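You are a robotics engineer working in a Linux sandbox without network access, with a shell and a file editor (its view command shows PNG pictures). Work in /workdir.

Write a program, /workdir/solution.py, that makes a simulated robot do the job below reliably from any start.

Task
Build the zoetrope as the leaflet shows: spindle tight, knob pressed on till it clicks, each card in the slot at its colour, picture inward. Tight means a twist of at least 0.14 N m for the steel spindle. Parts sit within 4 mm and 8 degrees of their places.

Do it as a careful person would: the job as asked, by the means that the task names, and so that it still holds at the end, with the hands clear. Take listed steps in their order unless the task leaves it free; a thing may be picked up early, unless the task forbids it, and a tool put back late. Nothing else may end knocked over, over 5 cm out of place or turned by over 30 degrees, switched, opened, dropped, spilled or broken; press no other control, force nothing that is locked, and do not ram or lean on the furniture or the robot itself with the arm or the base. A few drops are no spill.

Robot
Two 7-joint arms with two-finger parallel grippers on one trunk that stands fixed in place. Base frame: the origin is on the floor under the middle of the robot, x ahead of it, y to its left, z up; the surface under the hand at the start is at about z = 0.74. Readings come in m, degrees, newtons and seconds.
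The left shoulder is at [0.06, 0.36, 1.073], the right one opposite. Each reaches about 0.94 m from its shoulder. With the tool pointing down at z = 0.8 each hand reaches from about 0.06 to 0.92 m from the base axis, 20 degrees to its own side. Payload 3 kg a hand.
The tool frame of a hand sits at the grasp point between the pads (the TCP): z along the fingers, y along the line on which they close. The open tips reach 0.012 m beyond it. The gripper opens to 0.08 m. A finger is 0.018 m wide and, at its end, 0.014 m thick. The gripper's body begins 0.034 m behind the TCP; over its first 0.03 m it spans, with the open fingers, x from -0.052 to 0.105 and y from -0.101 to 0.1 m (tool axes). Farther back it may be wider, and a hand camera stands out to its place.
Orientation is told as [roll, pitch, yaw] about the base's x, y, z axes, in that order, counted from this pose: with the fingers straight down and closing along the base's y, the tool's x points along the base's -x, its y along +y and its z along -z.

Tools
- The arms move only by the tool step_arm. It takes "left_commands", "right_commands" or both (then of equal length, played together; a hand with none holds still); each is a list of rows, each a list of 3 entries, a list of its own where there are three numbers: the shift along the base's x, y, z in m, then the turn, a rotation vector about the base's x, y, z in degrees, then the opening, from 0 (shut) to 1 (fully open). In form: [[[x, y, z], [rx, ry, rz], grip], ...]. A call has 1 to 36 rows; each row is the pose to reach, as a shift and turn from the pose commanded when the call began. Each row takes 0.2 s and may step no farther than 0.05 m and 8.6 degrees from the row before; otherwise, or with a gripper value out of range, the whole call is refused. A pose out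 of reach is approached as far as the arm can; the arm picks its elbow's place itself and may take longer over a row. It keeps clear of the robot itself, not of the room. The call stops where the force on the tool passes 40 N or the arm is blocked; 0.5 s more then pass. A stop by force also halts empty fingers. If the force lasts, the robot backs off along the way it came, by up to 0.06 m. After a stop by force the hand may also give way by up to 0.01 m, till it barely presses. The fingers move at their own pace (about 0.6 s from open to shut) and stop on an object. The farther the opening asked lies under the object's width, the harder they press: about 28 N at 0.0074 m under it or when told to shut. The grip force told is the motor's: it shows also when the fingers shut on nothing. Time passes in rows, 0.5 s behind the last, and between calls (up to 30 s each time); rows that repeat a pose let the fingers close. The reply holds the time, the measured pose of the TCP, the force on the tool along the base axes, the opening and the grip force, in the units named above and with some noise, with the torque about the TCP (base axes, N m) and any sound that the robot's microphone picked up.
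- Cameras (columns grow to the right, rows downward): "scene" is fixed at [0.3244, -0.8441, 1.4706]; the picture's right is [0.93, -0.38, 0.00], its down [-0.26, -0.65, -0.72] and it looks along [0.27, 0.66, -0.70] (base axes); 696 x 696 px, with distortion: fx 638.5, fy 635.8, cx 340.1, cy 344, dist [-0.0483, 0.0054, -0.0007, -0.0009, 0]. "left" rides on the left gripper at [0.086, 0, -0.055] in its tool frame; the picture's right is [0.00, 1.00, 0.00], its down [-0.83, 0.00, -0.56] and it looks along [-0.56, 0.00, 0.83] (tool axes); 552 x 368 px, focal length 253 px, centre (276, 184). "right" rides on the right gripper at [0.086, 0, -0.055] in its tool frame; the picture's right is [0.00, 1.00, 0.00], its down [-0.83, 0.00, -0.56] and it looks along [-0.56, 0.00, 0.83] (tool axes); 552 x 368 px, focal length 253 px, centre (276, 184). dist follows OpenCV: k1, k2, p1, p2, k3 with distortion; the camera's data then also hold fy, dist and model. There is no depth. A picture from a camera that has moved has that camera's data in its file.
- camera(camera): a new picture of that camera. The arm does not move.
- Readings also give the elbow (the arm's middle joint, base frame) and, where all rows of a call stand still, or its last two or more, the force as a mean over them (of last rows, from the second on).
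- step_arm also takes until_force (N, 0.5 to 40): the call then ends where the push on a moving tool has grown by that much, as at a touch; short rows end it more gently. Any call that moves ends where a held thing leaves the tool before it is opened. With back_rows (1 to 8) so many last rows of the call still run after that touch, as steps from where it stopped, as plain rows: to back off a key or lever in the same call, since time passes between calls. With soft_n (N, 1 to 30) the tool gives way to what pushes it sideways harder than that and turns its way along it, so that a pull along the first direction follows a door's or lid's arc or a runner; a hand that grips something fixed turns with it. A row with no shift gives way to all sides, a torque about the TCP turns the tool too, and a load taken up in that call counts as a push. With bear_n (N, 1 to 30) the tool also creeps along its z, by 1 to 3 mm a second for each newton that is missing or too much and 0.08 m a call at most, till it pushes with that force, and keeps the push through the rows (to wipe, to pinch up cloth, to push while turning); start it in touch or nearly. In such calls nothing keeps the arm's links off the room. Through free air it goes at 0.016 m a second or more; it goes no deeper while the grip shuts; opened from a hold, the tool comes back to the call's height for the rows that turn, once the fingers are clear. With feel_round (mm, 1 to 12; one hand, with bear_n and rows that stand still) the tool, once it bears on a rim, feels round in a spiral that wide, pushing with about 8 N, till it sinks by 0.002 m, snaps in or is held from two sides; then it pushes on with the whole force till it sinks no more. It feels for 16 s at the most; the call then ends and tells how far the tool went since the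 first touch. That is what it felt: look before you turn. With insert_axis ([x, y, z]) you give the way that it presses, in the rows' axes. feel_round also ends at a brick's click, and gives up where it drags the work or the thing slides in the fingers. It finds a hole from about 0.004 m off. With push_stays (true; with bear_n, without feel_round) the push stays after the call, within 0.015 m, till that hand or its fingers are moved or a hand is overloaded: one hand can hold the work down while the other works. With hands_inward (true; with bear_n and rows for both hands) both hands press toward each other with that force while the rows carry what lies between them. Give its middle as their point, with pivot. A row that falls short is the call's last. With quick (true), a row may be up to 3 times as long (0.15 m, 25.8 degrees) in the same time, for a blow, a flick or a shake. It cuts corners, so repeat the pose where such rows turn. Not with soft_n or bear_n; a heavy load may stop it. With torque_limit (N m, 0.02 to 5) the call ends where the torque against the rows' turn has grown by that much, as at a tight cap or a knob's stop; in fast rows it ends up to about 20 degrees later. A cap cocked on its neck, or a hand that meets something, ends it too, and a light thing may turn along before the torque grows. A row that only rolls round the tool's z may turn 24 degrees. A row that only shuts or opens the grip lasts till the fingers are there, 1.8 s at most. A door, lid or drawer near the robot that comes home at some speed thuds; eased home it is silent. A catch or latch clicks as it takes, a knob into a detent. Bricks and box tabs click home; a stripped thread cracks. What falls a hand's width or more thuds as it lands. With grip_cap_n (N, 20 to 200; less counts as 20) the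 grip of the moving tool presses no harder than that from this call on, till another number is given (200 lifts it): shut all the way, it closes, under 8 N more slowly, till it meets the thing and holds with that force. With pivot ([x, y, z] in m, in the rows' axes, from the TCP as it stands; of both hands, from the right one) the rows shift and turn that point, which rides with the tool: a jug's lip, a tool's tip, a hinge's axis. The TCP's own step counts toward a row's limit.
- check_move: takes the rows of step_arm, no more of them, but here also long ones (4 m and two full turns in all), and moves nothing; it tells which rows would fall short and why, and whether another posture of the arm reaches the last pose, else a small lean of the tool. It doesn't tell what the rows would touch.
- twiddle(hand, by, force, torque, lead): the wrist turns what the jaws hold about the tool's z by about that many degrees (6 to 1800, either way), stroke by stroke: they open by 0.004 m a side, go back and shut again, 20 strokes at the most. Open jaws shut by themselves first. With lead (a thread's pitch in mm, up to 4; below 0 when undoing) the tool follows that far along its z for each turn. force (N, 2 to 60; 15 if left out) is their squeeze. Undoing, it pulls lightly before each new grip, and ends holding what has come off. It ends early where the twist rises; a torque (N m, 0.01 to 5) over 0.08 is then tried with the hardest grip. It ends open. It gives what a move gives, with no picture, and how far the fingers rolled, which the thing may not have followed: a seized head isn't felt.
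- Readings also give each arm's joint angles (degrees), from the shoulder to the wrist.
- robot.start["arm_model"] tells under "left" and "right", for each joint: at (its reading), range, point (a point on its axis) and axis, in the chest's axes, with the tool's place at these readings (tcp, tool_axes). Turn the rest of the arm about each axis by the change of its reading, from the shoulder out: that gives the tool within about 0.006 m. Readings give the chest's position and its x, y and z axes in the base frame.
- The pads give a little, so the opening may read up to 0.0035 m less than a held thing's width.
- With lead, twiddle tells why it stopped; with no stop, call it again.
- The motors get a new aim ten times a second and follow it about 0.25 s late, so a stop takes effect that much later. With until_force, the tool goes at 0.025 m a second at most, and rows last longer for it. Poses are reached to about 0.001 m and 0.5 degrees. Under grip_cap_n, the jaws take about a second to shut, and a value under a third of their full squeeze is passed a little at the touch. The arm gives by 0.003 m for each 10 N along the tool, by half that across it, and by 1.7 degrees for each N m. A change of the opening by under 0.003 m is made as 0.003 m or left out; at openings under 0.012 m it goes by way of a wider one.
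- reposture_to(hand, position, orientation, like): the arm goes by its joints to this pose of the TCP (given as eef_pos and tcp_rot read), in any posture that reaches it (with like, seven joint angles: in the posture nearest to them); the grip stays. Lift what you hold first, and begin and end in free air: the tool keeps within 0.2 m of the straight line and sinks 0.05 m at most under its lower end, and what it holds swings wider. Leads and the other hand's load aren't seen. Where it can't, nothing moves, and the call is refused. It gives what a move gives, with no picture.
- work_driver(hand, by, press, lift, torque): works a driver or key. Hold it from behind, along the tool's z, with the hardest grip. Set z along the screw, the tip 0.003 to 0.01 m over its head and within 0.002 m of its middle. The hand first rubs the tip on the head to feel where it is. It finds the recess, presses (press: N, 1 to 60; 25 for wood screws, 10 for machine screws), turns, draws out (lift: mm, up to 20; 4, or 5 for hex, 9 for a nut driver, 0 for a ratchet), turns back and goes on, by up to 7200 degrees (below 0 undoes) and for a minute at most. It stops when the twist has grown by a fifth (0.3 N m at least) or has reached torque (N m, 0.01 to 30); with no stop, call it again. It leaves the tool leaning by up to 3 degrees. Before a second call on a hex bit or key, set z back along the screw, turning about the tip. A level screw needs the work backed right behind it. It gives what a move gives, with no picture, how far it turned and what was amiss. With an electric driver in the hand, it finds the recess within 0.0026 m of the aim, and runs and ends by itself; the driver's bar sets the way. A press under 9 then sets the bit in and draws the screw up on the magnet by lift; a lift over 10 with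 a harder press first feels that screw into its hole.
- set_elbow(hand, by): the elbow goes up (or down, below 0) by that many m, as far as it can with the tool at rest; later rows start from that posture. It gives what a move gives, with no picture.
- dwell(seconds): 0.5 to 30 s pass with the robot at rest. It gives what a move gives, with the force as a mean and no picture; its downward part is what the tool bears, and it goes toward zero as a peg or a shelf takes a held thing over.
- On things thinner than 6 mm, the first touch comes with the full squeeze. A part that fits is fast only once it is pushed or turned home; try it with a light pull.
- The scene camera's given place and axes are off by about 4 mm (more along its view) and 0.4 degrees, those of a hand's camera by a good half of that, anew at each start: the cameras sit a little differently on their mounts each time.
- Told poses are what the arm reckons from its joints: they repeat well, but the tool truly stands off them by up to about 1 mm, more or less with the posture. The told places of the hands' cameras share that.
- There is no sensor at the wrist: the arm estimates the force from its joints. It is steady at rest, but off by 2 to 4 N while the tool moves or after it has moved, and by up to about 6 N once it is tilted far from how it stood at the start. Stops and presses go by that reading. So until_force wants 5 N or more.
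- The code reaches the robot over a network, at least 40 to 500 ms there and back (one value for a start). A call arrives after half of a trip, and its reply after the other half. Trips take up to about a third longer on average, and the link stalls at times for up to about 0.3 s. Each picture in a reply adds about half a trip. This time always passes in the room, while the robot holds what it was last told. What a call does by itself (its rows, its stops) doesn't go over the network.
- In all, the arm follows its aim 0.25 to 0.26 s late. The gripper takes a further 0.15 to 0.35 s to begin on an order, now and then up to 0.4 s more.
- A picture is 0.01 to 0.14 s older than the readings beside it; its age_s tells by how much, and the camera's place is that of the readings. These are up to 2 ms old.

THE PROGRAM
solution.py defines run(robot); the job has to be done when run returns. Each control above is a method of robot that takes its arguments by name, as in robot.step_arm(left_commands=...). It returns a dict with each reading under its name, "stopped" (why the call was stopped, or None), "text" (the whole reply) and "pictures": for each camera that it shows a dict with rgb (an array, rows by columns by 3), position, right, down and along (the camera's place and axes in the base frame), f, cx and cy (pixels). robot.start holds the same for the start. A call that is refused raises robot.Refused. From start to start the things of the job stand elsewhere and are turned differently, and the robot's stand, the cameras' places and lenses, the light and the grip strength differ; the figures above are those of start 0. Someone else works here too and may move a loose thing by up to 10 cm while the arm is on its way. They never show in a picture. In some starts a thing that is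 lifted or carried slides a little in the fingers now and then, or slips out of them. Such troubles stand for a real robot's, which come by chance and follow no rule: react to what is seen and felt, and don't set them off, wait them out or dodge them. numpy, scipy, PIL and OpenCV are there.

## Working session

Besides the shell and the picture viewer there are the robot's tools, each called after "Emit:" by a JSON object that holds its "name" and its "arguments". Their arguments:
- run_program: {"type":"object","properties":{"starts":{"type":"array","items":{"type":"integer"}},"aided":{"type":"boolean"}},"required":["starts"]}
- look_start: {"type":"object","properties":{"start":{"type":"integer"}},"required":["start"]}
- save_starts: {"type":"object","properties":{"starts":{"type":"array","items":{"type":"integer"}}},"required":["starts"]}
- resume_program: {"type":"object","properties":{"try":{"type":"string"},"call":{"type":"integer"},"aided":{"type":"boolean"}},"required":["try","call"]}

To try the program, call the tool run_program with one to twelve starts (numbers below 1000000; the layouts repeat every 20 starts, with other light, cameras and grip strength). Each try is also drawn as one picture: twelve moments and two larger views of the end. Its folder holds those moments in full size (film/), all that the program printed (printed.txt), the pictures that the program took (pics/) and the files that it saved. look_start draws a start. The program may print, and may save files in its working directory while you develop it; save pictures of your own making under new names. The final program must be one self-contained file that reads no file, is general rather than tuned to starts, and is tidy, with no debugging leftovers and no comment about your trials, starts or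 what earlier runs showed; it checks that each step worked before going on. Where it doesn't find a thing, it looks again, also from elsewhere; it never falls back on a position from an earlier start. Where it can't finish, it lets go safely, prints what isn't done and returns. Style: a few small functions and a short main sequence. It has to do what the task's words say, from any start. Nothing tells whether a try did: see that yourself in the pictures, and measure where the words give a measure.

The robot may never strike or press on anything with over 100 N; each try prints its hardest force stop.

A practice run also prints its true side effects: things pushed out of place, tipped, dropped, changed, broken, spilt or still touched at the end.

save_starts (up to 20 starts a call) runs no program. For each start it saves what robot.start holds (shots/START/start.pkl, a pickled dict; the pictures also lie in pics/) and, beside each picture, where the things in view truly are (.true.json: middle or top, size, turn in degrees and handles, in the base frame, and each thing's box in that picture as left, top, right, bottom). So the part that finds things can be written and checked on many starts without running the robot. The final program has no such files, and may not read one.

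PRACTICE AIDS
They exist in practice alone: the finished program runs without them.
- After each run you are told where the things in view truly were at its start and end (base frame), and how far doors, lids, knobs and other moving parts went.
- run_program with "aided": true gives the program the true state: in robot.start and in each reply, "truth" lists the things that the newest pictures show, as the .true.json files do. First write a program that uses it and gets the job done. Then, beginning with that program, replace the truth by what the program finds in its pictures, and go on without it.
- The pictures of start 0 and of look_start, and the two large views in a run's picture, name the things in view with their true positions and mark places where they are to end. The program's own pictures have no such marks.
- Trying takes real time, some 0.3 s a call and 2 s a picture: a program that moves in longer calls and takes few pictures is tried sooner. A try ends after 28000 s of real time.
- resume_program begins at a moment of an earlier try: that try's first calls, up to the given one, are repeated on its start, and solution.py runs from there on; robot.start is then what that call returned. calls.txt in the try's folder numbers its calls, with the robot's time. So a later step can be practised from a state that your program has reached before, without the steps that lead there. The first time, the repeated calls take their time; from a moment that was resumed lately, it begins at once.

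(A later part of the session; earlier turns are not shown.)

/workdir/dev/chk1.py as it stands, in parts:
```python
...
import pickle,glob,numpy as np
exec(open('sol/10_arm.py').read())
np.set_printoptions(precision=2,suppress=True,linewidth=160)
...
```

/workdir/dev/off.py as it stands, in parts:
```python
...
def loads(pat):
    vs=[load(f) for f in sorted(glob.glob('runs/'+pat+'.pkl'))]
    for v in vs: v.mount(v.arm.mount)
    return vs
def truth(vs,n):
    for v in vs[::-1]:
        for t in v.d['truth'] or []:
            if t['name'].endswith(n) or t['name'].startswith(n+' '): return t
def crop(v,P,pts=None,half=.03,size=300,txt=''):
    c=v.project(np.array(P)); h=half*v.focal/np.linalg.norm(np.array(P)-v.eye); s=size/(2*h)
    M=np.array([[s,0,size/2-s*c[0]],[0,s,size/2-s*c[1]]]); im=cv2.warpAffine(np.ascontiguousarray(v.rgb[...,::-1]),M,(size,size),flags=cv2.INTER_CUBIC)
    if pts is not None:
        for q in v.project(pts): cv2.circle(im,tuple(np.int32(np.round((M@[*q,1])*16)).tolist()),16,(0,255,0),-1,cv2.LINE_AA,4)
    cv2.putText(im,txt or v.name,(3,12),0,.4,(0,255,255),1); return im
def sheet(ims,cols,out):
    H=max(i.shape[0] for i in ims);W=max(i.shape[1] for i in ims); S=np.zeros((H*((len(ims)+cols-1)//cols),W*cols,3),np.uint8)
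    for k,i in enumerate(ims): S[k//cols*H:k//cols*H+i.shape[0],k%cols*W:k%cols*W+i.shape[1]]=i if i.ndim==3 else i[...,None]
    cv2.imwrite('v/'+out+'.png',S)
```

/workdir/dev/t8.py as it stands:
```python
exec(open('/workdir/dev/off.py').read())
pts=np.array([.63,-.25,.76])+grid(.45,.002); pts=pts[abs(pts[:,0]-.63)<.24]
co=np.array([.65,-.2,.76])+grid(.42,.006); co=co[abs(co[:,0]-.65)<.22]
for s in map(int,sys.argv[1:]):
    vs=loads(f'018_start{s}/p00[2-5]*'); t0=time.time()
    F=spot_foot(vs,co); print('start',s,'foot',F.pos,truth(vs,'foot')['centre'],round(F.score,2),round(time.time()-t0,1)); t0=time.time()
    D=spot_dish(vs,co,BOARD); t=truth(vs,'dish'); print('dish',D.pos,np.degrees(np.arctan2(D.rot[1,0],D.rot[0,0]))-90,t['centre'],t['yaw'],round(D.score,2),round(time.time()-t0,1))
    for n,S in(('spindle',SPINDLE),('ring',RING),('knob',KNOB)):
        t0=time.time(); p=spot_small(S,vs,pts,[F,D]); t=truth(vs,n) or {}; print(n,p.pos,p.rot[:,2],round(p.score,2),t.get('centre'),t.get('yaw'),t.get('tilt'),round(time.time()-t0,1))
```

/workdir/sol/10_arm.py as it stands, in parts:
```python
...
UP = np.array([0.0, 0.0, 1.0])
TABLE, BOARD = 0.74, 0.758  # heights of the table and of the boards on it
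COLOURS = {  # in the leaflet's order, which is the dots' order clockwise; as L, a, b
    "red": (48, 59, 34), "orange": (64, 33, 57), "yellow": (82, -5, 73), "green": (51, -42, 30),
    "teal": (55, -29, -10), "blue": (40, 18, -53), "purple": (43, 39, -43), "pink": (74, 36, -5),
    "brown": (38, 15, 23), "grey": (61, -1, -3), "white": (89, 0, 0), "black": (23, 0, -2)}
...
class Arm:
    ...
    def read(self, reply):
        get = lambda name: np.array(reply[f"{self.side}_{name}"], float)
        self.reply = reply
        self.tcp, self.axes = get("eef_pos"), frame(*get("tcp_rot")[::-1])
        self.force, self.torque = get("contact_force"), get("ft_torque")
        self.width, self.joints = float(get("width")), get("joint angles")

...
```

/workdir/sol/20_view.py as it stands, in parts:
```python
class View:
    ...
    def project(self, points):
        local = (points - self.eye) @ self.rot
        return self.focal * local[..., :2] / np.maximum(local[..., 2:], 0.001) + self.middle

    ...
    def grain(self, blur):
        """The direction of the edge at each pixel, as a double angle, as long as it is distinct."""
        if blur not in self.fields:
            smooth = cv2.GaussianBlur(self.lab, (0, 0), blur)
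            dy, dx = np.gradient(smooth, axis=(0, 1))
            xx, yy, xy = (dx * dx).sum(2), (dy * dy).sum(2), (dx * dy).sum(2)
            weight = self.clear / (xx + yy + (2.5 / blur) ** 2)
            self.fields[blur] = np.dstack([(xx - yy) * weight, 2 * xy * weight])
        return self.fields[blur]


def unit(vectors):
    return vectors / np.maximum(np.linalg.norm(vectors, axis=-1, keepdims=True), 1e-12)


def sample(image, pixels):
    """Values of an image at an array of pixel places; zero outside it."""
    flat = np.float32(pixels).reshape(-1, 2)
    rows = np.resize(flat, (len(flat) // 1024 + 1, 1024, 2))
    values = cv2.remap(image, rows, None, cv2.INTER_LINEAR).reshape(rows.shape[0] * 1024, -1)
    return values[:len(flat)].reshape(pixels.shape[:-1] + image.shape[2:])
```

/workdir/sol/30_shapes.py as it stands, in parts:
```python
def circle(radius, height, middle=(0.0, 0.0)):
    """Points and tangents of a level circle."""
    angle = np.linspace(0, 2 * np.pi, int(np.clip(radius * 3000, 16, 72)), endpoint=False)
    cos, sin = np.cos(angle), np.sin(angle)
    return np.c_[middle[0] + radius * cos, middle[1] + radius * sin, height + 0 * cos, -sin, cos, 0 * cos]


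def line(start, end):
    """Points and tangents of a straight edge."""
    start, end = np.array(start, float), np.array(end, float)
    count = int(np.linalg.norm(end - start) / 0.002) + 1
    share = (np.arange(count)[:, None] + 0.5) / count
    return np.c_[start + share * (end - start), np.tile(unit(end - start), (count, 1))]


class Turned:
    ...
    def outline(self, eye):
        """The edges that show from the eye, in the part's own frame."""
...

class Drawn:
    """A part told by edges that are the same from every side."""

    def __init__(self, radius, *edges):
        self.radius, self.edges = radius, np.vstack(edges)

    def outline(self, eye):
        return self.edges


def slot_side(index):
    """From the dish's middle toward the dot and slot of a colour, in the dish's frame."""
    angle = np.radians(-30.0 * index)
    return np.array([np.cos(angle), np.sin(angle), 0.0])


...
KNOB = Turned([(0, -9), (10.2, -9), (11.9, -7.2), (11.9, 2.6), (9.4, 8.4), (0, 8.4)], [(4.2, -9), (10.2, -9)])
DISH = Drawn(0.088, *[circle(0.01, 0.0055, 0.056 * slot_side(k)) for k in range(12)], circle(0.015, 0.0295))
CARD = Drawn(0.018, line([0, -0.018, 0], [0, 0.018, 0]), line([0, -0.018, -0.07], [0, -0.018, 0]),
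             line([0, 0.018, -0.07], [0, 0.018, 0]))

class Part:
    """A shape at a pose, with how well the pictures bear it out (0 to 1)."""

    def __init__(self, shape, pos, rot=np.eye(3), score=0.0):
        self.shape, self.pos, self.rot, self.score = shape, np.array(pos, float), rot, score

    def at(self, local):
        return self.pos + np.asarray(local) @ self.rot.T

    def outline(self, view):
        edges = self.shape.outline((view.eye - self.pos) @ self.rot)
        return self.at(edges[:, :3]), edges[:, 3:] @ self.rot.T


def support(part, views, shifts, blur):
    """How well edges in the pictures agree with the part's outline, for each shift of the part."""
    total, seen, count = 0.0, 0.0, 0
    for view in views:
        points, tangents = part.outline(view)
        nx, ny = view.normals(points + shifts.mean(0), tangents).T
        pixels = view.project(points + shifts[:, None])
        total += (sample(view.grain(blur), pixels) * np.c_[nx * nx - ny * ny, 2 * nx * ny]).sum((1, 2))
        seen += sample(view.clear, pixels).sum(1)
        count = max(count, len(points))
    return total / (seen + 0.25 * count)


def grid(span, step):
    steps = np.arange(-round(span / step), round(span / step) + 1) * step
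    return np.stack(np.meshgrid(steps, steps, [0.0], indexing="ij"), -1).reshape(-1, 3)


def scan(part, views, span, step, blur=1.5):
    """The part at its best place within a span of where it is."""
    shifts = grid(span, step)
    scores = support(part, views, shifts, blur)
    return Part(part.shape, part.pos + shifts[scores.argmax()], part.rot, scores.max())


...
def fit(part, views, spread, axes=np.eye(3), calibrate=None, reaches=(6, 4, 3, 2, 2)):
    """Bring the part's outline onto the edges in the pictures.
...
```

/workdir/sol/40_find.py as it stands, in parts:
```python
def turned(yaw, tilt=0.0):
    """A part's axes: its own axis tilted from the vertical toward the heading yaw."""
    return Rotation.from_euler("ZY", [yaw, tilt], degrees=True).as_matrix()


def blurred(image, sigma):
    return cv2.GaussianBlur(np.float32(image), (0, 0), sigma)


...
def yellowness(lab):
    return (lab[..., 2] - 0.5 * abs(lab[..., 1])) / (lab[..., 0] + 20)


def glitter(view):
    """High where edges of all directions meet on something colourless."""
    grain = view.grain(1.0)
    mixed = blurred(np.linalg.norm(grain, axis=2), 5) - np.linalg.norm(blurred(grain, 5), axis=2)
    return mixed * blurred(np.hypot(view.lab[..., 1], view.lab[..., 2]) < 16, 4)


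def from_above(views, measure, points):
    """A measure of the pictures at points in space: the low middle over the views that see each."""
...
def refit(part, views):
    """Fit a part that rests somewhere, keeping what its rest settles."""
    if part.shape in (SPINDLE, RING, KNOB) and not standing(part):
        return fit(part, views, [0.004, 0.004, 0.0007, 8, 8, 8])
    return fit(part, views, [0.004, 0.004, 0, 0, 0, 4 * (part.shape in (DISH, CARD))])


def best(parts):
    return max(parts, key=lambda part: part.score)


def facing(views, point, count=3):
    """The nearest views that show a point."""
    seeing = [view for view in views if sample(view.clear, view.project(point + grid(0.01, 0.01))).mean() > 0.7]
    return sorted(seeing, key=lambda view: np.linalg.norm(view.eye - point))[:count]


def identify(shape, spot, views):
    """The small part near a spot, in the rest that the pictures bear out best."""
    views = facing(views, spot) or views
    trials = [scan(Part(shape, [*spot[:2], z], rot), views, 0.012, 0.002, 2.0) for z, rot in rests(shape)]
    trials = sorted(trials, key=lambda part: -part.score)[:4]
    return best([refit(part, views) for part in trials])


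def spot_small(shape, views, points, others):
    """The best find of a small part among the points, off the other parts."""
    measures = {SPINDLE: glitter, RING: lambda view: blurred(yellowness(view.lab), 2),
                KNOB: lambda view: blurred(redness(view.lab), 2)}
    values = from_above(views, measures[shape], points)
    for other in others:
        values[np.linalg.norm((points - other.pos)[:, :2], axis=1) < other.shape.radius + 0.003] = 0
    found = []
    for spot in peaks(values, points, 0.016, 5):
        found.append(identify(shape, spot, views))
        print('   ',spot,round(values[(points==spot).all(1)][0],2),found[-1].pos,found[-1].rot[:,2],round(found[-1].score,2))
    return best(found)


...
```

```bash
cd /workdir; python - <<'E'
s=open('dev/t8.py').read()
s=s.replace("    vs=loads(f'018_start{s}/p00[2-5]*')","    cal(s,'right'); vs=loads(f'018_start{s}/p00[2-5]*')")
open('dev/t8.py','w').write(s)
open('dev/off.py','a').write('''def cal(s,h):
    vs=loads(f'018_start{s}/p*{h}_cal')
    if vs: fit(Part(FOOT,np.r_[truth(vs,'foot')['centre'][:2],.74]),vs,[.01,.01,0,0,0,0],calibrate=vs[0].arm,reaches=(10,6,4,3,2,2))
''')
E
sed -i 's/peaks(values, points, 0.016, 5)/peaks(values, points, 0.02, 3)/' sol/40_find.py; python dev/t8.py 1 3 4 5 18 | grep -v '^foot\|^dish'
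```

```text
start 1 foot [ 0.6593 -0.0107  0.74  ] [0.659, -0.01, 0.757] 0.68 0.2
    [ 0.5   -0.158  0.76 ] 0.46 [ 0.5055 -0.1543  0.7548] [ 0.9379  0.2331 -0.2567] 0.28
    [ 0.85  -0.036  0.76 ] 0.43 [ 0.8394 -0.024   0.765 ] [0. 0. 1.] 0.2
    [ 0.82 -0.12  0.76] 0.41 [ 0.8073 -0.1117  0.7708] [ 0.01    0.9974 -0.0713] 0.19
spindle [ 0.5055 -0.1543  0.7548] [ 0.9379  0.2331 -0.2567] 0.28 [0.526, -0.148, 0.751] -24.0 101 1.8
    [ 0.52  -0.254  0.76 ] 0.6 [ 0.5247 -0.2584  0.763 ] [0. 0. 1.] 0.71
    [ 0.714 -0.434  0.76 ] 0.31 [ 0.7057 -0.446   0.7703] [-0.0432  0.9819 -0.1843] 0.29
    [ 0.54 -0.26  0.76] 0.31 [ 0.5247 -0.2584  0.763 ] [0. 0. 1.] 0.71
ring [ 0.5247 -0.2584  0.763 ] [0. 0. 1.] 0.71 [0.525, -0.258, 0.763] -75.0 0 0.6
    [ 0.544 -0.402  0.76 ] 0.73 [ 0.5356 -0.3973  0.767 ] [0. 0. 1.] 0.65
    [ 0.598 -0.044  0.76 ] 0.56 [ 0.6119 -0.0479  0.7675] [0.7997 0.5645 0.2045] 0.34
    [ 0.626 -0.07   0.76 ] 0.47 [ 0.6371 -0.0658  0.7693] [0.1959 0.9735 0.1184] 0.33
knob [ 0.5356 -0.3973  0.767 ] [0. 0. 1.] 0.65 None None None 0.4
start 3 foot [ 0.658  -0.0583  0.74  ] [0.658, -0.058, 0.757] 0.65 0.2
    [ 0.538 -0.256  0.76 ] 0.42 [ 0.5364 -0.2453  0.7566] [-0.3174 -0.8969  0.3079] 0.36
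    [ 0.52  -0.266  0.76 ] 0.35 [ 0.5326 -0.2655  0.7535] [0.9308 0.2039 0.3034] 0.2
    [ 0.868 -0.334  0.76 ] 0.27 [ 0.8819 -0.3344  0.7547] [-0.3973  0.9143  0.0787] 0.21
spindle [ 0.5364 -0.2453  0.7566] [-0.3174 -0.8969  0.3079] 0.36 [0.53, -0.264, 0.761] 99.0 73 1.4
    [ 0.524 -0.384  0.76 ] 0.6 [ 0.5273 -0.3866  0.763 ] [0. 0. 1.] 0.65
    [ 0.54  -0.396  0.76 ] 0.3 [ 0.5272 -0.3866  0.763 ] [0. 0. 1.] 0.65
    [ 0.792 -0.424  0.76 ] 0.29 [ 0.8032 -0.4232  0.763 ] [0. 0. 1.] 0.11
ring [ 0.5272 -0.3866  0.763 ] [0. 0. 1.] 0.65 [0.527, -0.386, 0.763] -100.0 0 0.6
    [ 0.586 -0.514  0.76 ] 0.64 [ 0.5788 -0.5073  0.767 ] [0. 0. 1.] 0.67
    [ 0.59 -0.07  0.76] 0.54 [ 0.6038 -0.0662  0.7499] [0.9433 0.1285 0.3061] 0.28
    [ 0.596 -0.09   0.76 ] 0.35 [ 0.6052 -0.0752  0.7514] [0.9275 0.2806 0.2469] 0.24
knob [ 0.5788 -0.5073  0.767 ] [0. 0. 1.] 0.67 [0.579, -0.507, 0.767] -59.0 0 0.6
start 4 foot [ 0.6521 -0.0268  0.74  ] [0.651, -0.027, 0.757] 0.68 0.2
    [ 0.564 -0.14   0.76 ] 0.61 [ 0.5622 -0.1318  0.7566] [-0.9606 -0.2221  0.1671] 0.38
    [0.868 0.144 0.76 ] 0.41 [0.8609 0.1488 0.7736] [ 0.7979  0.5338 -0.2802] 0.26
    [ 0.554 -0.122  0.76 ] 0.39 [ 0.5623 -0.1317  0.7564] [-0.9617 -0.2375  0.1367] 0.37
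spindle [ 0.5622 -0.1318  0.7566] [-0.9606 -0.2221  0.1671] 0.38 [0.541, -0.136, 0.758] 90.0 82 1.4
    [ 0.602 -0.154  0.76 ] 0.55 [ 0.6099 -0.1556  0.7544] [ 0.1599  0.9837 -0.0828] 0.41
    [ 0.652 -0.414  0.76 ] 0.36 [ 0.6439 -0.4256  0.7693] [0.1559 0.9878 0.0038] 0.29
    [ 0.692 -0.42   0.76 ] 0.36 [ 0.6805 -0.4316  0.7695] [ 0.1539  0.9879 -0.0197] 0.29
ring [ 0.6099 -0.1556  0.7544] [ 0.1599  0.9837 -0.0828] 0.41 [0.609, -0.154, 0.752] 171.0 90 0.7
    [ 0.512 -0.348  0.76 ] 0.63 [ 0.5055 -0.3448  0.767 ] [0. 0. 1.] 0.73
    [ 0.588 -0.05   0.76 ] 0.58 [ 0.6    -0.0451  0.7505] [0.9158 0.2963 0.2711] 0.26
    [0.848 0.008 0.76 ] 0.46 [0.8512 0.0071 0.767 ] [0. 0. 1.] 0.32
knob [ 0.5055 -0.3448  0.767 ] [0. 0. 1.] 0.73 None None None 0.5
start 5 foot [ 0.6681 -0.0317  0.74  ] [0.668, -0.032, 0.757] 0.69 0.2
    [0.858 0.098 0.76 ] 0.46 [0.8602 0.1047 0.7729] [ 0.6589  0.6937 -0.2909] 0.27
    [ 0.86  -0.184  0.76 ] 0.44 [ 0.8693 -0.1892  0.7744] [ 0.8391  0.4293 -0.334 ] 0.17
    [ 0.56  -0.286  0.76 ] 0.4 [ 0.5503 -0.2878  0.765 ] [0. 0. 1.] 0.58
spindle [ 0.5503 -0.2878  0.765 ] [0. 0. 1.] 0.58 [0.55, -0.288, 0.786] -119.0 0 1.8
    [ 0.7   -0.328  0.76 ] 0.58 [ 0.7027 -0.3267  0.763 ] [0. 0. 1.] 0.76
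    [ 0.546 -0.502  0.76 ] 0.4 [ 0.5581 -0.5076  0.7703] [0.7717 0.6283 0.0987] 0.49
    [ 0.524 -0.49   0.76 ] 0.39 [ 0.5376 -0.4996  0.7521] [ 0.4848  0.8665 -0.1188] 0.44
ring [ 0.7027 -0.3267  0.763 ] [0. 0. 1.] 0.76 [0.702, -0.328, 0.763] 107.0 0 0.4
    [ 0.472 -0.392  0.76 ] 0.84 [ 0.4726 -0.3866  0.767 ] [0. 0. 1.] 0.63
    [ 0.604 -0.058  0.76 ] 0.74 [ 0.6138 -0.0435  0.7511] [0.9446 0.1787 0.2752] 0.28
    [ 0.614 -0.078  0.76 ] 0.56 [ 0.6255 -0.0732  0.7666] [0.6918 0.6981 0.1845] 0.35
knob [ 0.4726 -0.3866  0.767 ] [0. 0. 1.] 0.63 None None None 0.6
start 18 foot [ 0.7931 -0.0077  0.74  ] [0.793, -0.007, 0.757] 0.69 0.2
    [ 0.588 -0.212  0.76 ] 0.39 [ 0.5797 -0.2142  0.765 ] [0. 0. 1.] 0.6
    [ 0.48  -0.642  0.76 ] 0.35 [ 0.4928 -0.649   0.765 ] [0. 0. 1.] 0.19
    [ 0.504 -0.646  0.76 ] 0.3 [ 0.4928 -0.649   0.765 ] [0. 0. 1.] 0.19
spindle [ 0.5797 -0.2142  0.765 ] [0. 0. 1.] 0.6 [0.581, -0.212, 0.786] -97.0 0 1.2
    [ 0.638 -0.168  0.76 ] 0.59 [ 0.6297 -0.1685  0.763 ] [0. 0. 1.] 0.7
    [ 0.618 -0.168  0.76 ] 0.42 [ 0.6297 -0.1685  0.763 ] [0. 0. 1.] 0.7
    [ 0.43  -0.654  0.76 ] 0.33 [ 0.4295 -0.6582  0.7519] [0.9997 0.0199 0.0149] 0.28
ring [ 0.6297 -0.1685  0.763 ] [0. 0. 1.] 0.7 [0.63, -0.166, 0.763] 93.0 0 0.9
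    [ 0.606 -0.44   0.76 ] 0.77 [ 0.6076 -0.4439  0.749 ] [ 0.  0. -1.] 0.77
    [ 0.768 -0.08   0.76 ] 0.68 [ 0.7715 -0.0658  0.7669] [0.1214 0.9779 0.1703] 0.27
    [ 0.788 -0.08   0.76 ] 0.67 [ 0.7754 -0.0659  0.7663] [0.0426 0.9923 0.1163] 0.26
knob [ 0.6076 -0.4439  0.749 ] [ 0.  0. -1.] 0.77 None None None 0.6
```

```bash
cd /workdir; cat > dev/t9.py <<'E'
exec(open('/workdir/dev/off.py').read())
ims=[]
for s,c in((1,[.5,-.158,.76]),(3,[.538,-.256,.76]),(4,[.564,-.14,.76])):
    cal(s,'right'); vs=loads(f'018_start{s}/p00[2-6]*'); p=identify(SPINDLE,np.array(c),vs); vs=facing(vs,p.pos)
    print(p.pos,p.rot[:,2],[[round(float(support(p,[v],grid(0,1),b)[0]),2) for v in vs] for b in(.7,1,1.5)])
    ims+=[crop(v,p.at([0,0,.02]),p.outline(v)[0],half=.05,size=330) for v in vs]
    g=vs[0].grain(1.0); h=np.uint8(np.dstack([np.arctan2(g[...,1],g[...,0])%(2*np.pi)*90/np.pi,0*g[...,0]+255,np.linalg.norm(g,axis=2)*255])); vs[0].rgb=cv2.cvtColor(h,cv2.COLOR_HSV2RGB)
    ims+=[crop(vs[0],p.at([0,0,.02]),p.outline(vs[0])[0],half=.05,size=330)]
sheet(ims,4,'s1')
E
python dev/t9.py
```

```text
[ 0.505  -0.1542  0.7556] [ 0.9487  0.2652 -0.172 ] [[0.28, 0.29, 0.19], [0.3, 0.29, 0.2], [0.27, 0.24, 0.19]]
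[ 0.5364 -0.2454  0.7567] [-0.3182 -0.895   0.3127] [[0.3, 0.31, 0.31], [0.32, 0.33, 0.33], [0.34, 0.31, 0.33]]
[ 0.5627 -0.1317  0.7561] [-0.9597 -0.2399  0.1461] [[0.36, 0.33, 0.31], [0.36, 0.33, 0.34], [0.36, 0.3, 0.35]]
```

View /workdir/v/s1.png

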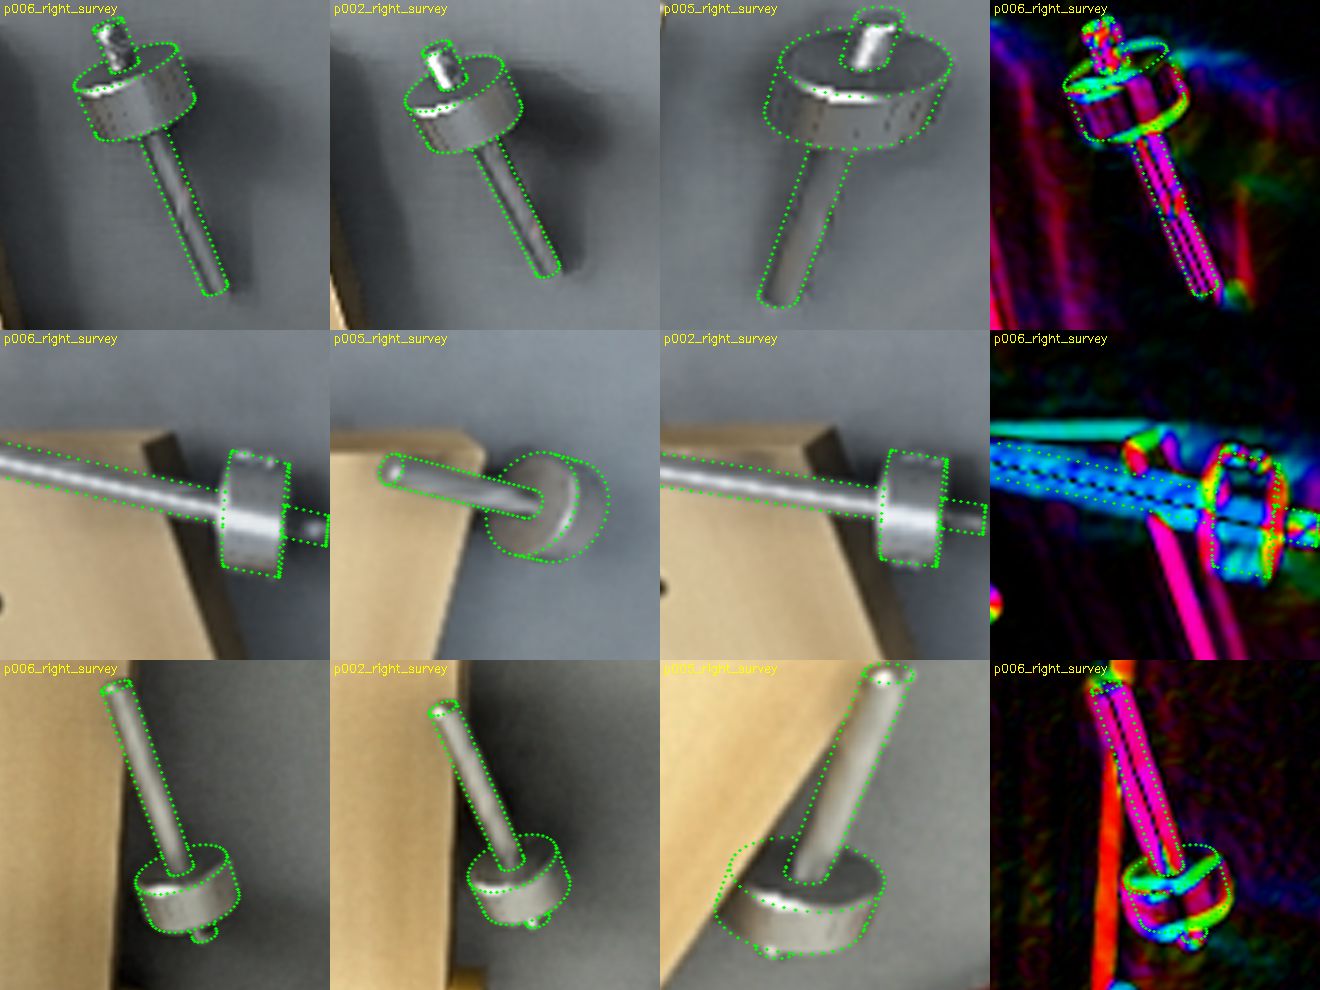

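```bash
cd /workdir; python - <<'E'
s=open('sol/20_view.py').read()
s=s.replace("weight = self.clear / (xx + yy + (2.5 / blur) ** 2)","weight = self.clear / (xx + yy + 3 * np.median(xx + yy) + 0.5 / blur ** 2)")
open('sol/20_view.py','w').write(s)
s=open('sol/30_shapes.py').read()
s=s.replace("np.clip(radius * 3000, 16, 72)","np.clip(radius * 3000, 8, 96)")
s=s.replace('''        pixels = view.project(points + shifts[:, None])
        total += (sample(view.grain(blur), pixels) * np.c_[nx * nx - ny * ny, 2 * nx * ny]).sum((1, 2))
        seen += sample(view.clear, pixels).sum(1)
        count = max(count, len(points))
''','''        lengths = np.linalg.norm(np.cross(tangents, unit(points - view.eye)), axis=1)
        pixels = view.project(points + shifts[:, None])
        total += (sample(view.grain(blur), pixels) * np.c_[nx * nx - ny * ny, 2 * nx * ny]).sum(2) @ lengths
        seen += sample(view.clear, pixels) @ lengths
        count = max(count, lengths.sum())
''')
open('sol/30_shapes.py','w').write(s)
s=open('sol/40_find.py').read()
s=s.replace('''    return mixed * blurred(np.hypot(view.lab[..., 1], view.lab[..., 2]) < 16, 4)
''','''    mixed *= blurred(np.hypot(view.lab[..., 1], view.lab[..., 2]) < 16, 4)
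    return mixed - blurred(mixed, 25)
''').replace("High where edges of all directions meet on something colourless.","High where edges of all directions meet on something small and colourless.")
open('sol/40_find.py','w').write(s)
E
python dev/t8.py 1 3 4 5 18 | grep  '^    ' | awk '{print}' | cut -c1-120 | sed -n '1~9p;2~9p;3~9p;4~9p;5~9p;7~9p;8~9p' | sed 's/ \+/ /g'
```

```text
 [ 0.822 -0.118 0.76 ] 0.54 [ 0.8167 -0.1146 0.7706] [-0.027 0.9649 -0.2611] 0.26
 [ 0.462 -0.638 0.76 ] 0.45 [ 0.4585 -0.6411 0.7729] [ 0.9455 0.2877 -0.1523] 0.37
 [ 0.5 -0.156 0.76 ] 0.45 [ 0.5055 -0.1543 0.7549] [ 0.9371 0.2329 -0.2601] 0.41
 [ 0.52 -0.254 0.76 ] 0.6 [ 0.5247 -0.2584 0.763 ] [0. 0. 1.] 0.77
 [ 0.716 -0.434 0.76 ] 0.31 [ 0.7038 -0.4462 0.7702] [-0.0492 0.9812 -0.1869] 0.29
 [ 0.544 -0.402 0.76 ] 0.73 [ 0.5355 -0.3973 0.767 ] [0. 0. 1.] 0.68
 [ 0.598 -0.044 0.76 ] 0.56 [ 0.6131 -0.0497 0.7681] [0.7777 0.5946 0.2042] 0.36
 [ 0.522 -0.262 0.76 ] 0.4 [ 0.5337 -0.2658 0.7537] [0.9283 0.2172 0.3018] 0.3
 [ 0.54 -0.244 0.76 ] 0.35 [ 0.5364 -0.2453 0.7567] [-0.318 -0.896 0.3099] 0.48
 [ 0.868 -0.334 0.76 ] 0.33 [ 0.8579 -0.3423 0.7546] [ 0.4965 0.8537 -0.1571] 0.26
 [ 0.524 -0.384 0.76 ] 0.6 [ 0.5273 -0.3866 0.763 ] [0. 0. 1.] 0.74
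 [ 0.54 -0.396 0.76 ] 0.3 [ 0.5272 -0.3866 0.763 ] [0. 0. 1.] 0.74
 [ 0.586 -0.514 0.76 ] 0.65 [ 0.5788 -0.5073 0.767 ] [0. 0. 1.] 0.72
 [ 0.59 -0.07 0.76] 0.54 [ 0.6023 -0.0557 0.7535] [ 0.9891 -0.0565 0.1359] 0.33
 [ 0.562 -0.14 0.76 ] 0.62 [ 0.5624 -0.1317 0.7564] [-0.9611 -0.2393 0.1378] 0.47
 [ 0.588 -0.682 0.76 ] 0.47 [ 0.5996 -0.694 0.765 ] [0. 0. 1.] 0.2
 [ 0.558 -0.12 0.76 ] 0.44 [ 0.5626 -0.1317 0.7562] [-0.9607 -0.2382 0.1427] 0.46
 [ 0.602 -0.154 0.76 ] 0.55 [ 0.6099 -0.1556 0.7544] [ 0.1615 0.9837 -0.0791] 0.5
 [ 0.652 -0.414 0.76 ] 0.36 [ 0.644 -0.4261 0.7689] [0.1698 0.9849 0.0345] 0.3
 [ 0.512 -0.348 0.76 ] 0.63 [ 0.5055 -0.3448 0.767 ] [0. 0. 1.] 0.77
 [ 0.588 -0.05 0.76 ] 0.58 [ 0.6007 -0.0476 0.751 ] [0.9078 0.3291 0.2599] 0.31
 [ 0.56 -0.288 0.76 ] 0.51 [ 0.5503 -0.2878 0.765 ] [0. 0. 1.] 0.65
 [0.858 0.098 0.76 ] 0.39 [0.8608 0.1053 0.7728] [ 0.6578 0.6946 -0.2912] 0.35
 [ 0.86 -0.184 0.76 ] 0.37 [ 0.8693 -0.1745 0.773 ] [ 0.7678 0.6166 -0.1738] 0.17
 [ 0.7 -0.328 0.76 ] 0.58 [ 0.7028 -0.3267 0.763 ] [0. 0. 1.] 0.84
 [ 0.546 -0.502 0.76 ] 0.4 [ 0.5582 -0.5095 0.77 ] [0.6581 0.7529 0.0082] 0.48
 [ 0.472 -0.392 0.76 ] 0.84 [ 0.4726 -0.3866 0.767 ] [0. 0. 1.] 0.66
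 [ 0.604 -0.058 0.76 ] 0.74 [ 0.6138 -0.0433 0.7514] [0.947 0.1738 0.27 ] 0.3
 [ 0.588 -0.212 0.76 ] 0.45 [ 0.5797 -0.2142 0.765 ] [0. 0. 1.] 0.68
 [ 0.48 -0.64 0.76] 0.41 [ 0.4928 -0.6489 0.765 ] [0. 0. 1.] 0.24
 [ 0.616 -0.432 0.76 ] 0.35 [ 0.6082 -0.4428 0.7527] [ 0.9209 -0.0375 -0.388 ] 0.28
 [ 0.638 -0.168 0.76 ] 0.59 [ 0.6297 -0.1685 0.763 ] [0. 0. 1.] 0.75
 [ 0.618 -0.168 0.76 ] 0.42 [ 0.6297 -0.1685 0.763 ] [0. 0. 1.] 0.75
 [ 0.606 -0.44 0.76 ] 0.77 [ 0.6077 -0.4439 0.749 ] [ 0. 0. -1.] 0.8
 [ 0.768 -0.08 0.76 ] 0.68 [ 0.7717 -0.0658 0.7669] [0.1108 0.9812 0.1579] 0.28
```

```bash
cd /workdir; python - <<'E'
s=open('sol/30_shapes.py').read()
a=s.index("class Drawn:"); b=s.index("def slot_side")
s=s[:a]+'''class Dish:
    """The dish, told by its twelve dots and the top of its hub; its origin is under its middle."""
    radius = 0.088

    def outline(self, eye):
        return np.vstack([circle(0.01, 0.0055, 0.056 * slot_side(k)) for k in range(12)] + [circle(0.015, 0.0295)])


class Card:
    """A card: its origin is in its top edge, y runs along that edge and the picture faces -x."""
    radius = 0.018

    def outline(self, eye):
        face = 0.001 * np.sign(eye[0])
        edges = [line([x, -0.018, 0], [x, 0.018, 0]) for x in (-face, face)]
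        for y in (-0.018, 0.018):
            shown = (-face, face) if eye[1] / y > 1 else (face,)
            edges += [line([x, y, -0.07], [x, y, 0]) for x in shown] + [line([-face, y, 0], [face, y, 0])]
        return np.vstack(edges)


'''+s[b:]
a=s.index("DISH = Drawn"); b=s.index("class Part:")
s=s[:a]+"DISH, CARD = Dish(), Card()\n\n\n"+s[b:]
open('sol/30_shapes.py','w').write(s)
s=open('sol/40_find.py').read()
s=s.replace("    return fit(part, views, [0.004, 0.004, 0, 0, 0, 4 * (part.shape in (DISH, CARD))])","""    if part.shape is CARD:
        return fit(part, views, [0.003, 0.003, 0, 0, 2, 4], part.rot)
    return fit(part, views, [0.004, 0.004, 0, 0, 0, 4 * (part.shape is DISH)])""")
s+='''

def patch(part, views, heights):
    """Lab values on a card's face, between two heights under its top, for each view that shows it."""
    local = [[0, y, -z] for y in np.linspace(-0.011, 0.011, 8) for z in np.linspace(*heights, 10)]
    return np.array([sample(view.lab, view.project(part.at(local))) for view in facing(views, part.pos) or views])


def spot_cards(views, tiles):
    """The cards that stand among the tiles, the best first."""
    wood = lambda view: cv2.dilate(blurred(yellowness(view.lab), 2), np.ones((25, 25)))
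    trials = []
    for tile in tiles[from_above(views, wood, tiles - (RACK_TOP - BOARD) * UP) > 0.15]:
        seeing = facing(views, tile)
        if len(seeing) > 1:
            trials.append(best([scan(Part(CARD, tile, turned(yaw)), seeing, 0.021, 0.003, 1.5)
                                for yaw in range(-60, 61, 10)]))
    trials = sorted(trials, key=lambda card: -card.score)[:30]
    cards = []
    for card in sorted([refit(card, facing(views, card.pos) or views) for card in trials], key=lambda card: -card.score):
        if all(np.linalg.norm(card.pos - other.pos) > 0.04 for other in cards):
            cards.append(card)
    return cards
'''
open('sol/40_find.py','w').write(s)
s=open('sol/10_arm.py').read()
s=s.replace("COLOURS = {","RACK_TOP = 0.83  # of the cards in their rack\nCOLOURS = {",1)
open('sol/10_arm.py','w').write(s)
E
cat > dev/t10.py <<'E'
exec(open('/workdir/dev/off.py').read())
tiles=np.array([.65,.3,.83])+grid(.25,.042); ims=[]
for s in(1,3,4,5,18):
    cal(s,'left'); vs=loads(f'018_start{s}/p00[01]*'); t0=time.time(); cs=spot_cards(vs,tiles)
    print(s,round(time.time()-t0,1),[round(float(c.score),2) for c in cs])
    T={n:truth(vs,n) for n in COLOURS}; e=[]
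    for c in cs[:12]:
        n=min(T,key=lambda n:np.linalg.norm(T[n]['centre'][:2]-c.pos[:2]) if T[n] else 9); e.append(np.r_[(c.at([0,0,-.042])-T[n]['centre'])[:2]*1000,np.degrees(np.arctan2(c.rot[1,0],c.rot[0,0]))-T[n]['yaw']-90])
        if s in(4,5): print('  ',n,np.median(patch(c,vs,(.005,.03)),axis=(0,1)).round(),np.percentile(patch(c,vs,(.042,.066))[...,0],80,axis=1).round())
    print(np.abs(e).max(0).round(1))
    if s in (4,5):
      for v in vs:
        im=cv2.resize(v.rgb[...,::-1],None,fx=1.5,fy=1.5)
        for c in cs:
            for q in v.project(c.outline(v)[0][::2]): cv2.circle(im,tuple(np.int32(q*1.5+.75).tolist()),0,(0,255,0))
        ims.append(im[:420])
sheet(ims,2,'s1')
E
python dev/t10.py
```

```text
1 1.8 [0.78, 0.78, 0.76, 0.75, 0.74, 0.72, 0.68, 0.68, 0.66, 0.62, 0.38, 0.26, 0.21]
[189.1 268.8  40.6]
3 1.8 [0.77, 0.75, 0.74, 0.74, 0.74, 0.73, 0.73, 0.71, 0.64, 0.29, 0.11]
[70.  26.4  8.7]
4 1.9 [0.79, 0.78, 0.76, 0.76, 0.76, 0.74, 0.73, 0.71, 0.69, 0.66, 0.29, 0.27]
   purple [ 30.  26. -26.] [64. 79.]
   black [19.  1.  3.] [64. 84.]
   green [ 39. -29.  24.] [65. 69.]
   brown [30. 12. 18.] [71. 76.]
   teal [ 51. -26.  -2.] [77. 91.]
   pink [66. 40.  5.] [81. 91.]
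   orange [60. 37. 53.] [81. 91.]
   white [89. -1. 10.] [99. 86.]
   blue [ 34.  11. -38.] [78.]
   red [37. 46. 28.] [76.]
   teal [63. -2.  3.] [88. 67.]
   grey [77.  1. 31.] [72. 86.]
[29.5 32.2 57.4]
5 2.0 [0.75, 0.73, 0.72, 0.72, 0.72, 0.72, 0.72, 0.68, 0.66, 0.59, 0.59]
   purple [ 38.  35. -25.] [95. 87.]
   teal [ 55. -30.   3.] [93. 85.]
   green [ 51. -36.  34.] [96. 84.]
   black [23.  4.  7.] [94. 86.]
   red [46. 56. 37.] [58. 87.]
   pink [69. 37. 10.] [96. 86.]
   orange [63. 38. 55.] [95. 86.]
   brown [37. 20. 26.] [94. 84.]
   blue [ 38.  10. -36.] [85.]
   white [85.  1. 14.] [86.]
   yellow [83.  3. 68.] [91. 84.]
[3.7 1.5 6.5]
18 1.6 [0.78, 0.76, 0.75, 0.75, 0.73, 0.73, 0.73, 0.36, 0.26, 0.17, 0.17]
[39.  62.  61.4]
```

View /workdir/v/s1.png

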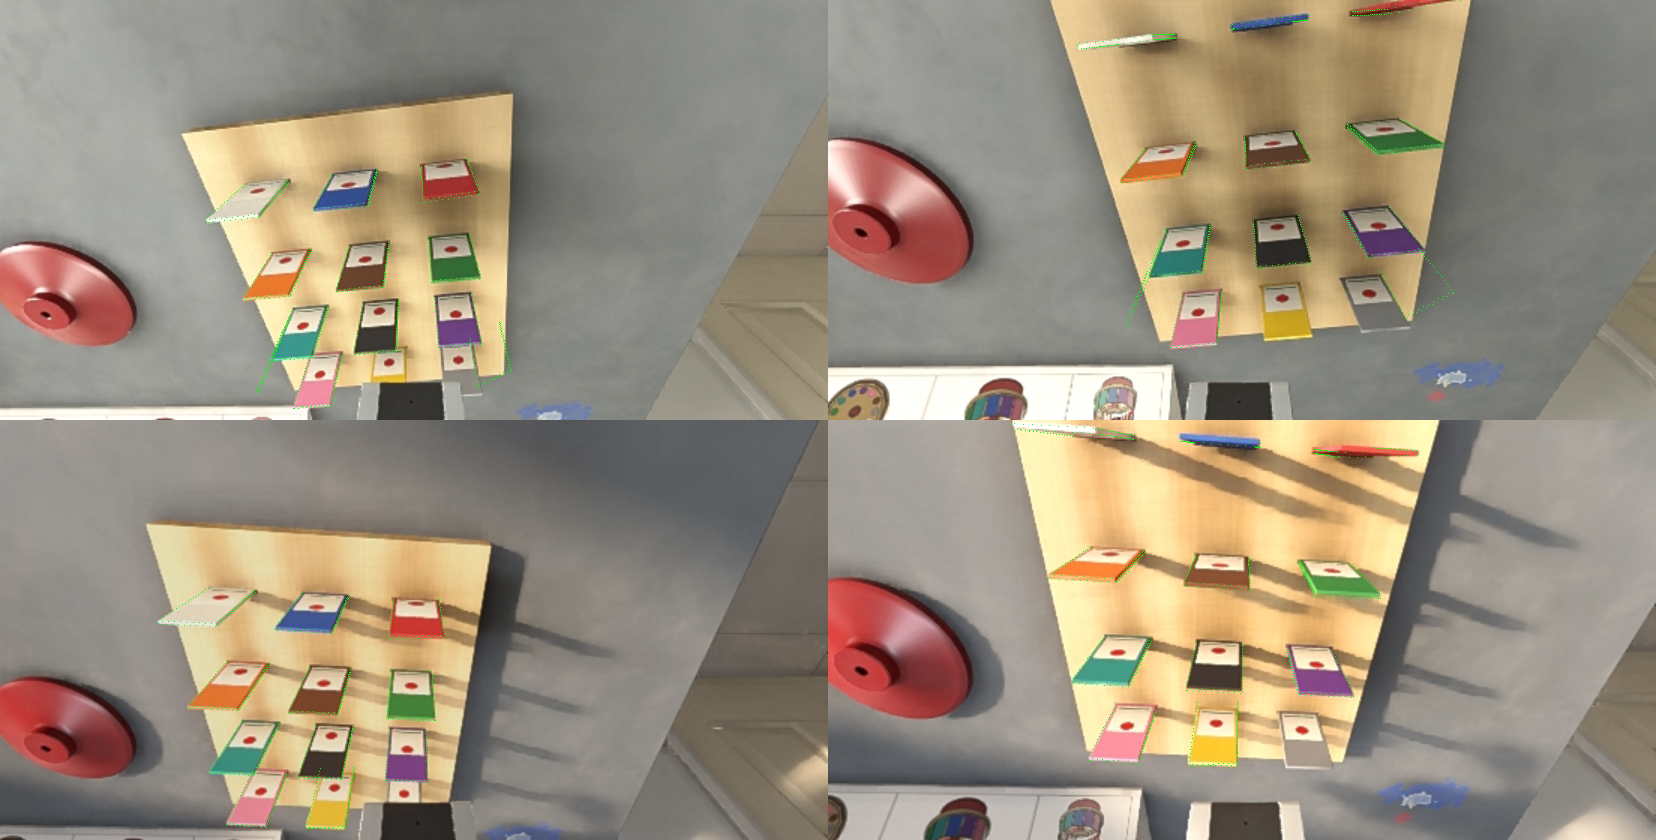

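```bash
cd /workdir
grep -l bear_n dev/e*.py; cat dev/e9.py | head -40; grep -h -i "snap" runs/016_start19/log.txt | head -3 | cut -c1-600; head -c 900 runs/018_start18/log.txt; grep -h -o "stopped[^]]*" runs/01[2-7]*/log.txt | cut -c1-150 | sort | uniq -c | sort -rn | head -8
```

```text
dev/e4.py
dev/e5.py
def run(robot):
    b=Bot(robot); h='right'
    def show(tag,*names):
        r=b.r
        log(tag,r[h+'_eef_pos'],r[h+'_tcp_rot'],'F',r[h+'_contact_force'],'w',r[h+'_width'],r[h+'_grasp_force'],[(t['name'][:8],t['centre'],t['yaw'],t['tilt']) for t in b.truth if any(n in t['name'] for n in names)],[l[:200] for l in r['text'].split('\n') if not l.startswith(('left','right','chest','t:'))])
    def goto(p,R,g,**k):
        for i in range(2): b.sync(h); b.go(h,p,R,g=g,hold=1,**k)
    b.g[h]=0.6
    p,R=b.pose(h); b.go(h,p-0.05*R[:,2]+[0,0,0.03],grip_cap_n=200); goto([0.53,0,0.92],ori(150),0.6); goto([0.53,-.1,0.92],ori(60),0.6)
    # foot move test
    goto([0.585,0.007,0.92],ori(0),0.6); b.cam(h,'top'); b.cam('scene')
    # ring
    c=np.array(b.T('ring')['centre']); goto(c+[0,0,0.1],ori(0),0.5); b.cam(h,'ring'); goto([c[0],c[1],0.7715],ori(0),0.5); b.go(h,g=0); show('ring gripped','ring')
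    goto(c+[0,0,0.12],ori(0),0); b.cam(h,'ringheld'); show('ring up','ring')
    s=np.array(b.T('spindle')['centre']); goto([s[0],s[1],0.88],ori(0),0); b.cam(h,'ringover'); goto([s[0],s[1],0.858],ori(0),0); b.cam(h,'ringover'); show('over','ring','spindle')
    b.go(h,[s[0],s[1],0.812],step=0.004,until_force=6); show('down','ring','spindle','foot'); b.cam(h,'ringon')
    b.sync(h); b.go(h,g=0.5); show('released','ring','spindle','foot'); goto([s[0],s[1],0.9],ori(0),0.6); b.cam(h,'ringon')
    # dish
    c=np.array(b.T('dish')['centre']); goto([c[0],c[1],0.9],ori(0),0.6); b.cam(h,'dish'); goto([c[0],c[1],0.78],ori(0),0.6); b.go(h,g=0); show('dish gripped','dish')
    goto([c[0],c[1],0.9],ori(0),0); b.cam(h,'dishheld'); show('dish up','dish')
    s=np.array(b.T('spindle')['centre']); goto([s[0],s[1],0.9],ori(0),0); goto([s[0],s[1],0.868],ori(0),0); b.cam(h,'dishover'); b.cam('scene'); show('over','dish','spindle')
    b.go(h,[s[0],s[1],0.812],step=0.004,until_force=6); show('down','dish','ring','spindle','foot'); b.cam(h,'dishon')
    b.sync(h); b.go(h,g=0.6); show('released','dish','ring','spindle','foot'); goto([s[0],s[1],0.92],ori(0),0.6); b.cam(h,'dishon'); b.cam('scene')
    show('end','dish','ring','spindle','foot')
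press t 466.6 [0.5852 0.007  0.8473] err [ 0.2 -0.2  8. ] [-0.2 -0.4 -0.1] F [-4.1  1.7 20.6] w 0.0224 [('spindle ', [0.585, 0.007, 0.838], -163.0, 0), ('slotted ', [0.585, 0.007, 0.813], -3.0, 0)] ['heard: snap']
0.74 every row is in reach
0.76 every row is in reach
0.78 every row is in reach
0.8 right hand would fall short: row 1 (row 1: the arm is stretched; short by 0.02 m and 0.0 degrees; no clear posture reaches the last pose from here; it does with the tool turned by [21.0, -21.0, 0.0] degrees about the base axes)
0.82 right hand would fall short: row 1 (row 1: the arm is stretched; short by 0.041 m and 0.0 degrees; no clear posture reaches the last pose from here)
     14 stopped=None ["right joints allow a turn about the tool's z of: [220.0, -180.0
     12 stopped=None ["right joints allow a turn about the tool's z of: [200.0, -260.0
      9 stopped=None ["right joints allow a turn about the tool's z of: [110.0, -280.0
      8 stopped=None ["right joints allow a turn about the tool's z of: [80.0, -280.0
      4 stopped=None ["right joints allow a turn about the tool's z of: [120.0, -250.0
      4 stopped=None ["right joints allow a turn about the tool's z of: [100.0, -260.0
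      3 stopped=None ["right joints allow a turn about the tool's z of: [130.0, -260.0
      3 stopped in row 8 (left hand): the force on the tool changed by as much as was asked; the commanded pose now lies on the row's line, as far along as th
```

```bash
cd /workdir; grep -h -o "stopped in[^]]*" runs/0*/log.txt runs/0*/printed.txt | sed -E 's/row [0-9]+/row N/' | cut -c1-400 | sort | uniq -c | sort -rn | head -8; sed -n 1,40p dev/e5.py | cut -c1-330; cat dev/e8.py | cut -c1-300 | tail -22
```

```text
      7 stopped in row N (right hand): the torque grew by the amount asked; the commanded pose is 
      6 stopped in row N (left hand): the force on the tool changed by as much as was asked; the commanded pose now lies on the row's line, as far along as the tool got"
      3 stopped in row N (right hand): the force on the tool passed its limit at 40 N (the readings are from after the stop); the commanded pose is now the measured one'
      3 stopped in row N (right hand): the force on the tool passed its limit at 40 N (the reading
      3 stopped in row N (right hand): the force on the tool changed by as much as was asked; the commanded pose now lies on the row's line, as far along as the tool got"
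      2 stopped in row N (right hand): the force on the tool passed its limit at 40 N (the readings are from after the stop); the commanded pose is now the measured one ["right joints allow a turn about the tool's z of: [130.0, -360.0
      2 stopped in row N (right hand): the force on the tool changed by as much as was asked; the commanded pose now lies on the row's line, as far along as the tool got ["right joints allow a turn about the tool's z of: [110.0, -280.0
      1 stopped in row N (right hand): the held thing left the tool; the commanded pose is now the measured one'
def run(robot):
    b=Bot(robot); h='right'
    def tr():
        r=b.call('camera',camera='right'); return [ (t['centre'],t['yaw']) for t in b.truth if t['name'] in('zoetrope foot','steel spindle')]
    def turn(a,n,g,**k):
        return b.call('step_arm',right_commands=[[[0,0,0],[0,0,a*(i+1)/n],g] for i in range(n)],**k)
    def show(tag,t=True):
        r=b.r; d=b.call('dwell',seconds=0.6)
        log(tag,r['right_eef_pos'],r['right_tcp_rot'],'F',d['right_contact_force'],'Tz',r['right_ft_torque'][2],d['right_ft_torque'][2],'w',r['right_width'],tr() if t else '',(r['stopped'] or '')[:90])
    def goto(p,R,g):
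        for i in range(2): b.sync(h); b.go(h,p,R,g=g,hold=1)
    b.g[h]=0.25
    goto([0.585,0.0075,0.819],ori(0),0.25)
    for lim in(0.1,0.15,0.2):
        for i in range(3): turn(-10,3,0.25,torque_limit=lim); show(f'free {lim}',False)
    for lim in(0.1,0.14,0.18,0.22,0.26,0.3):
        goto([0.585,0.0075,0.819],ori(0),0.25); b.go(h,g=0); turn(0,5,0,bear_n=12); show('press',False)
        turn(-12,4,0,torque_limit=lim,bear_n=12); show(f'lim {lim}')
        turn(0,1,0.25); show('open',False)
    goto([0.585,0.0075,0.88],ori(0),0.6)
    R=ori(0,-52); c=np.array([0.585,0.0075,0.7815])
    goto(c-0.04*R[:,2]+[0,0,0.05],R,0.6);goto(c-0.04*R[:,2],R,0.6)
    for lim in(0.2,0.3,0.4,0.5,0.7):
        goto(c,R,0.5); b.cam(h,'collar'); b.go(h,g=0); show('closed',False)
        b.call('step_arm',right_commands=[[[0,0,-0.0015*(i+1)],[0,0,0],0] for i in range(3)]); show('press',False)
        turn(-15,6,0,torque_limit=lim); show(f'lim {lim}')
        turn(0,1,0.5); show('open',False)
    b.cam('scene')
    def rel():
        T=[ (t['centre'],t['yaw']) for t in b.truth if t['name'] in('zoetrope foot','steel spindle')]; return T[0][1],(T[1][1]-T[0][1])%360
    def turn(a,n,g,dz=0,**k):
        return b.call('step_arm',right_commands=[[[0,0,dz*(i+1)/n],[0,0,a*(i+1)/n],g] for i in range(n)],**k)
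    def show(tag,cam=True):
        r=b.r; r0=rel()
        if cam: b.call('camera',camera='right')
        log(tag,r['right_eef_pos'][2],r['right_tcp_rot'][2],'F',r['right_contact_force'],'T',r['right_ft_torque'][2],'w',r['right_width'],r['right_grasp_force'],r0,rel(),(r['stopped'] or '')[:90],[l for l in r['text'].split('\n') if 'ound' in l or 'crack' in l])
    def goto(p,R,g):
        for i in range(2): b.sync(h); b.go(h,p,R,g=g,hold=1)
    b.g[h]=0.25
    goto([0.585,0.0075,0.88],ori(-90),0.6)
    goto([0.55,0.0,0.9],ori(0),0.6); goto([0.55,0.0,0.9],ori(90),0.6); goto([0.55,0.0,0.9],ori(180),0.6);goto([0.55,0.0,0.9],ori(200,30),0.6)
    R=ori(210,55); c=np.array([0.585,0.0075,0.7915])
    goto(c-0.05*R[:,2]+[0,0,0.05],R,0.6);goto(c-0.04*R[:,2],R,0.6); b.cam(h,'collar')
    for cap in (20,200,20,200,20,200):
        c[:2]=b.T('foot')['centre'][:2]
        goto(c,R,0.6); show('open'); turn(0,1,0,grip_cap_n=cap); show('closed',False)
        turn(0,3,0,-0.005); show('press',False)
        for i in range(14): turn(-2.5,1,0); show(f'turn{cap}')
        turn(0,1,0.6); show('open',False)
        goto(c,ori(185,55),0.6); turn(0,1,0,grip_cap_n=200); turn(0,3,0,-0.005); turn(25,8,0); show('undone'); turn(0,1,0.6)
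```

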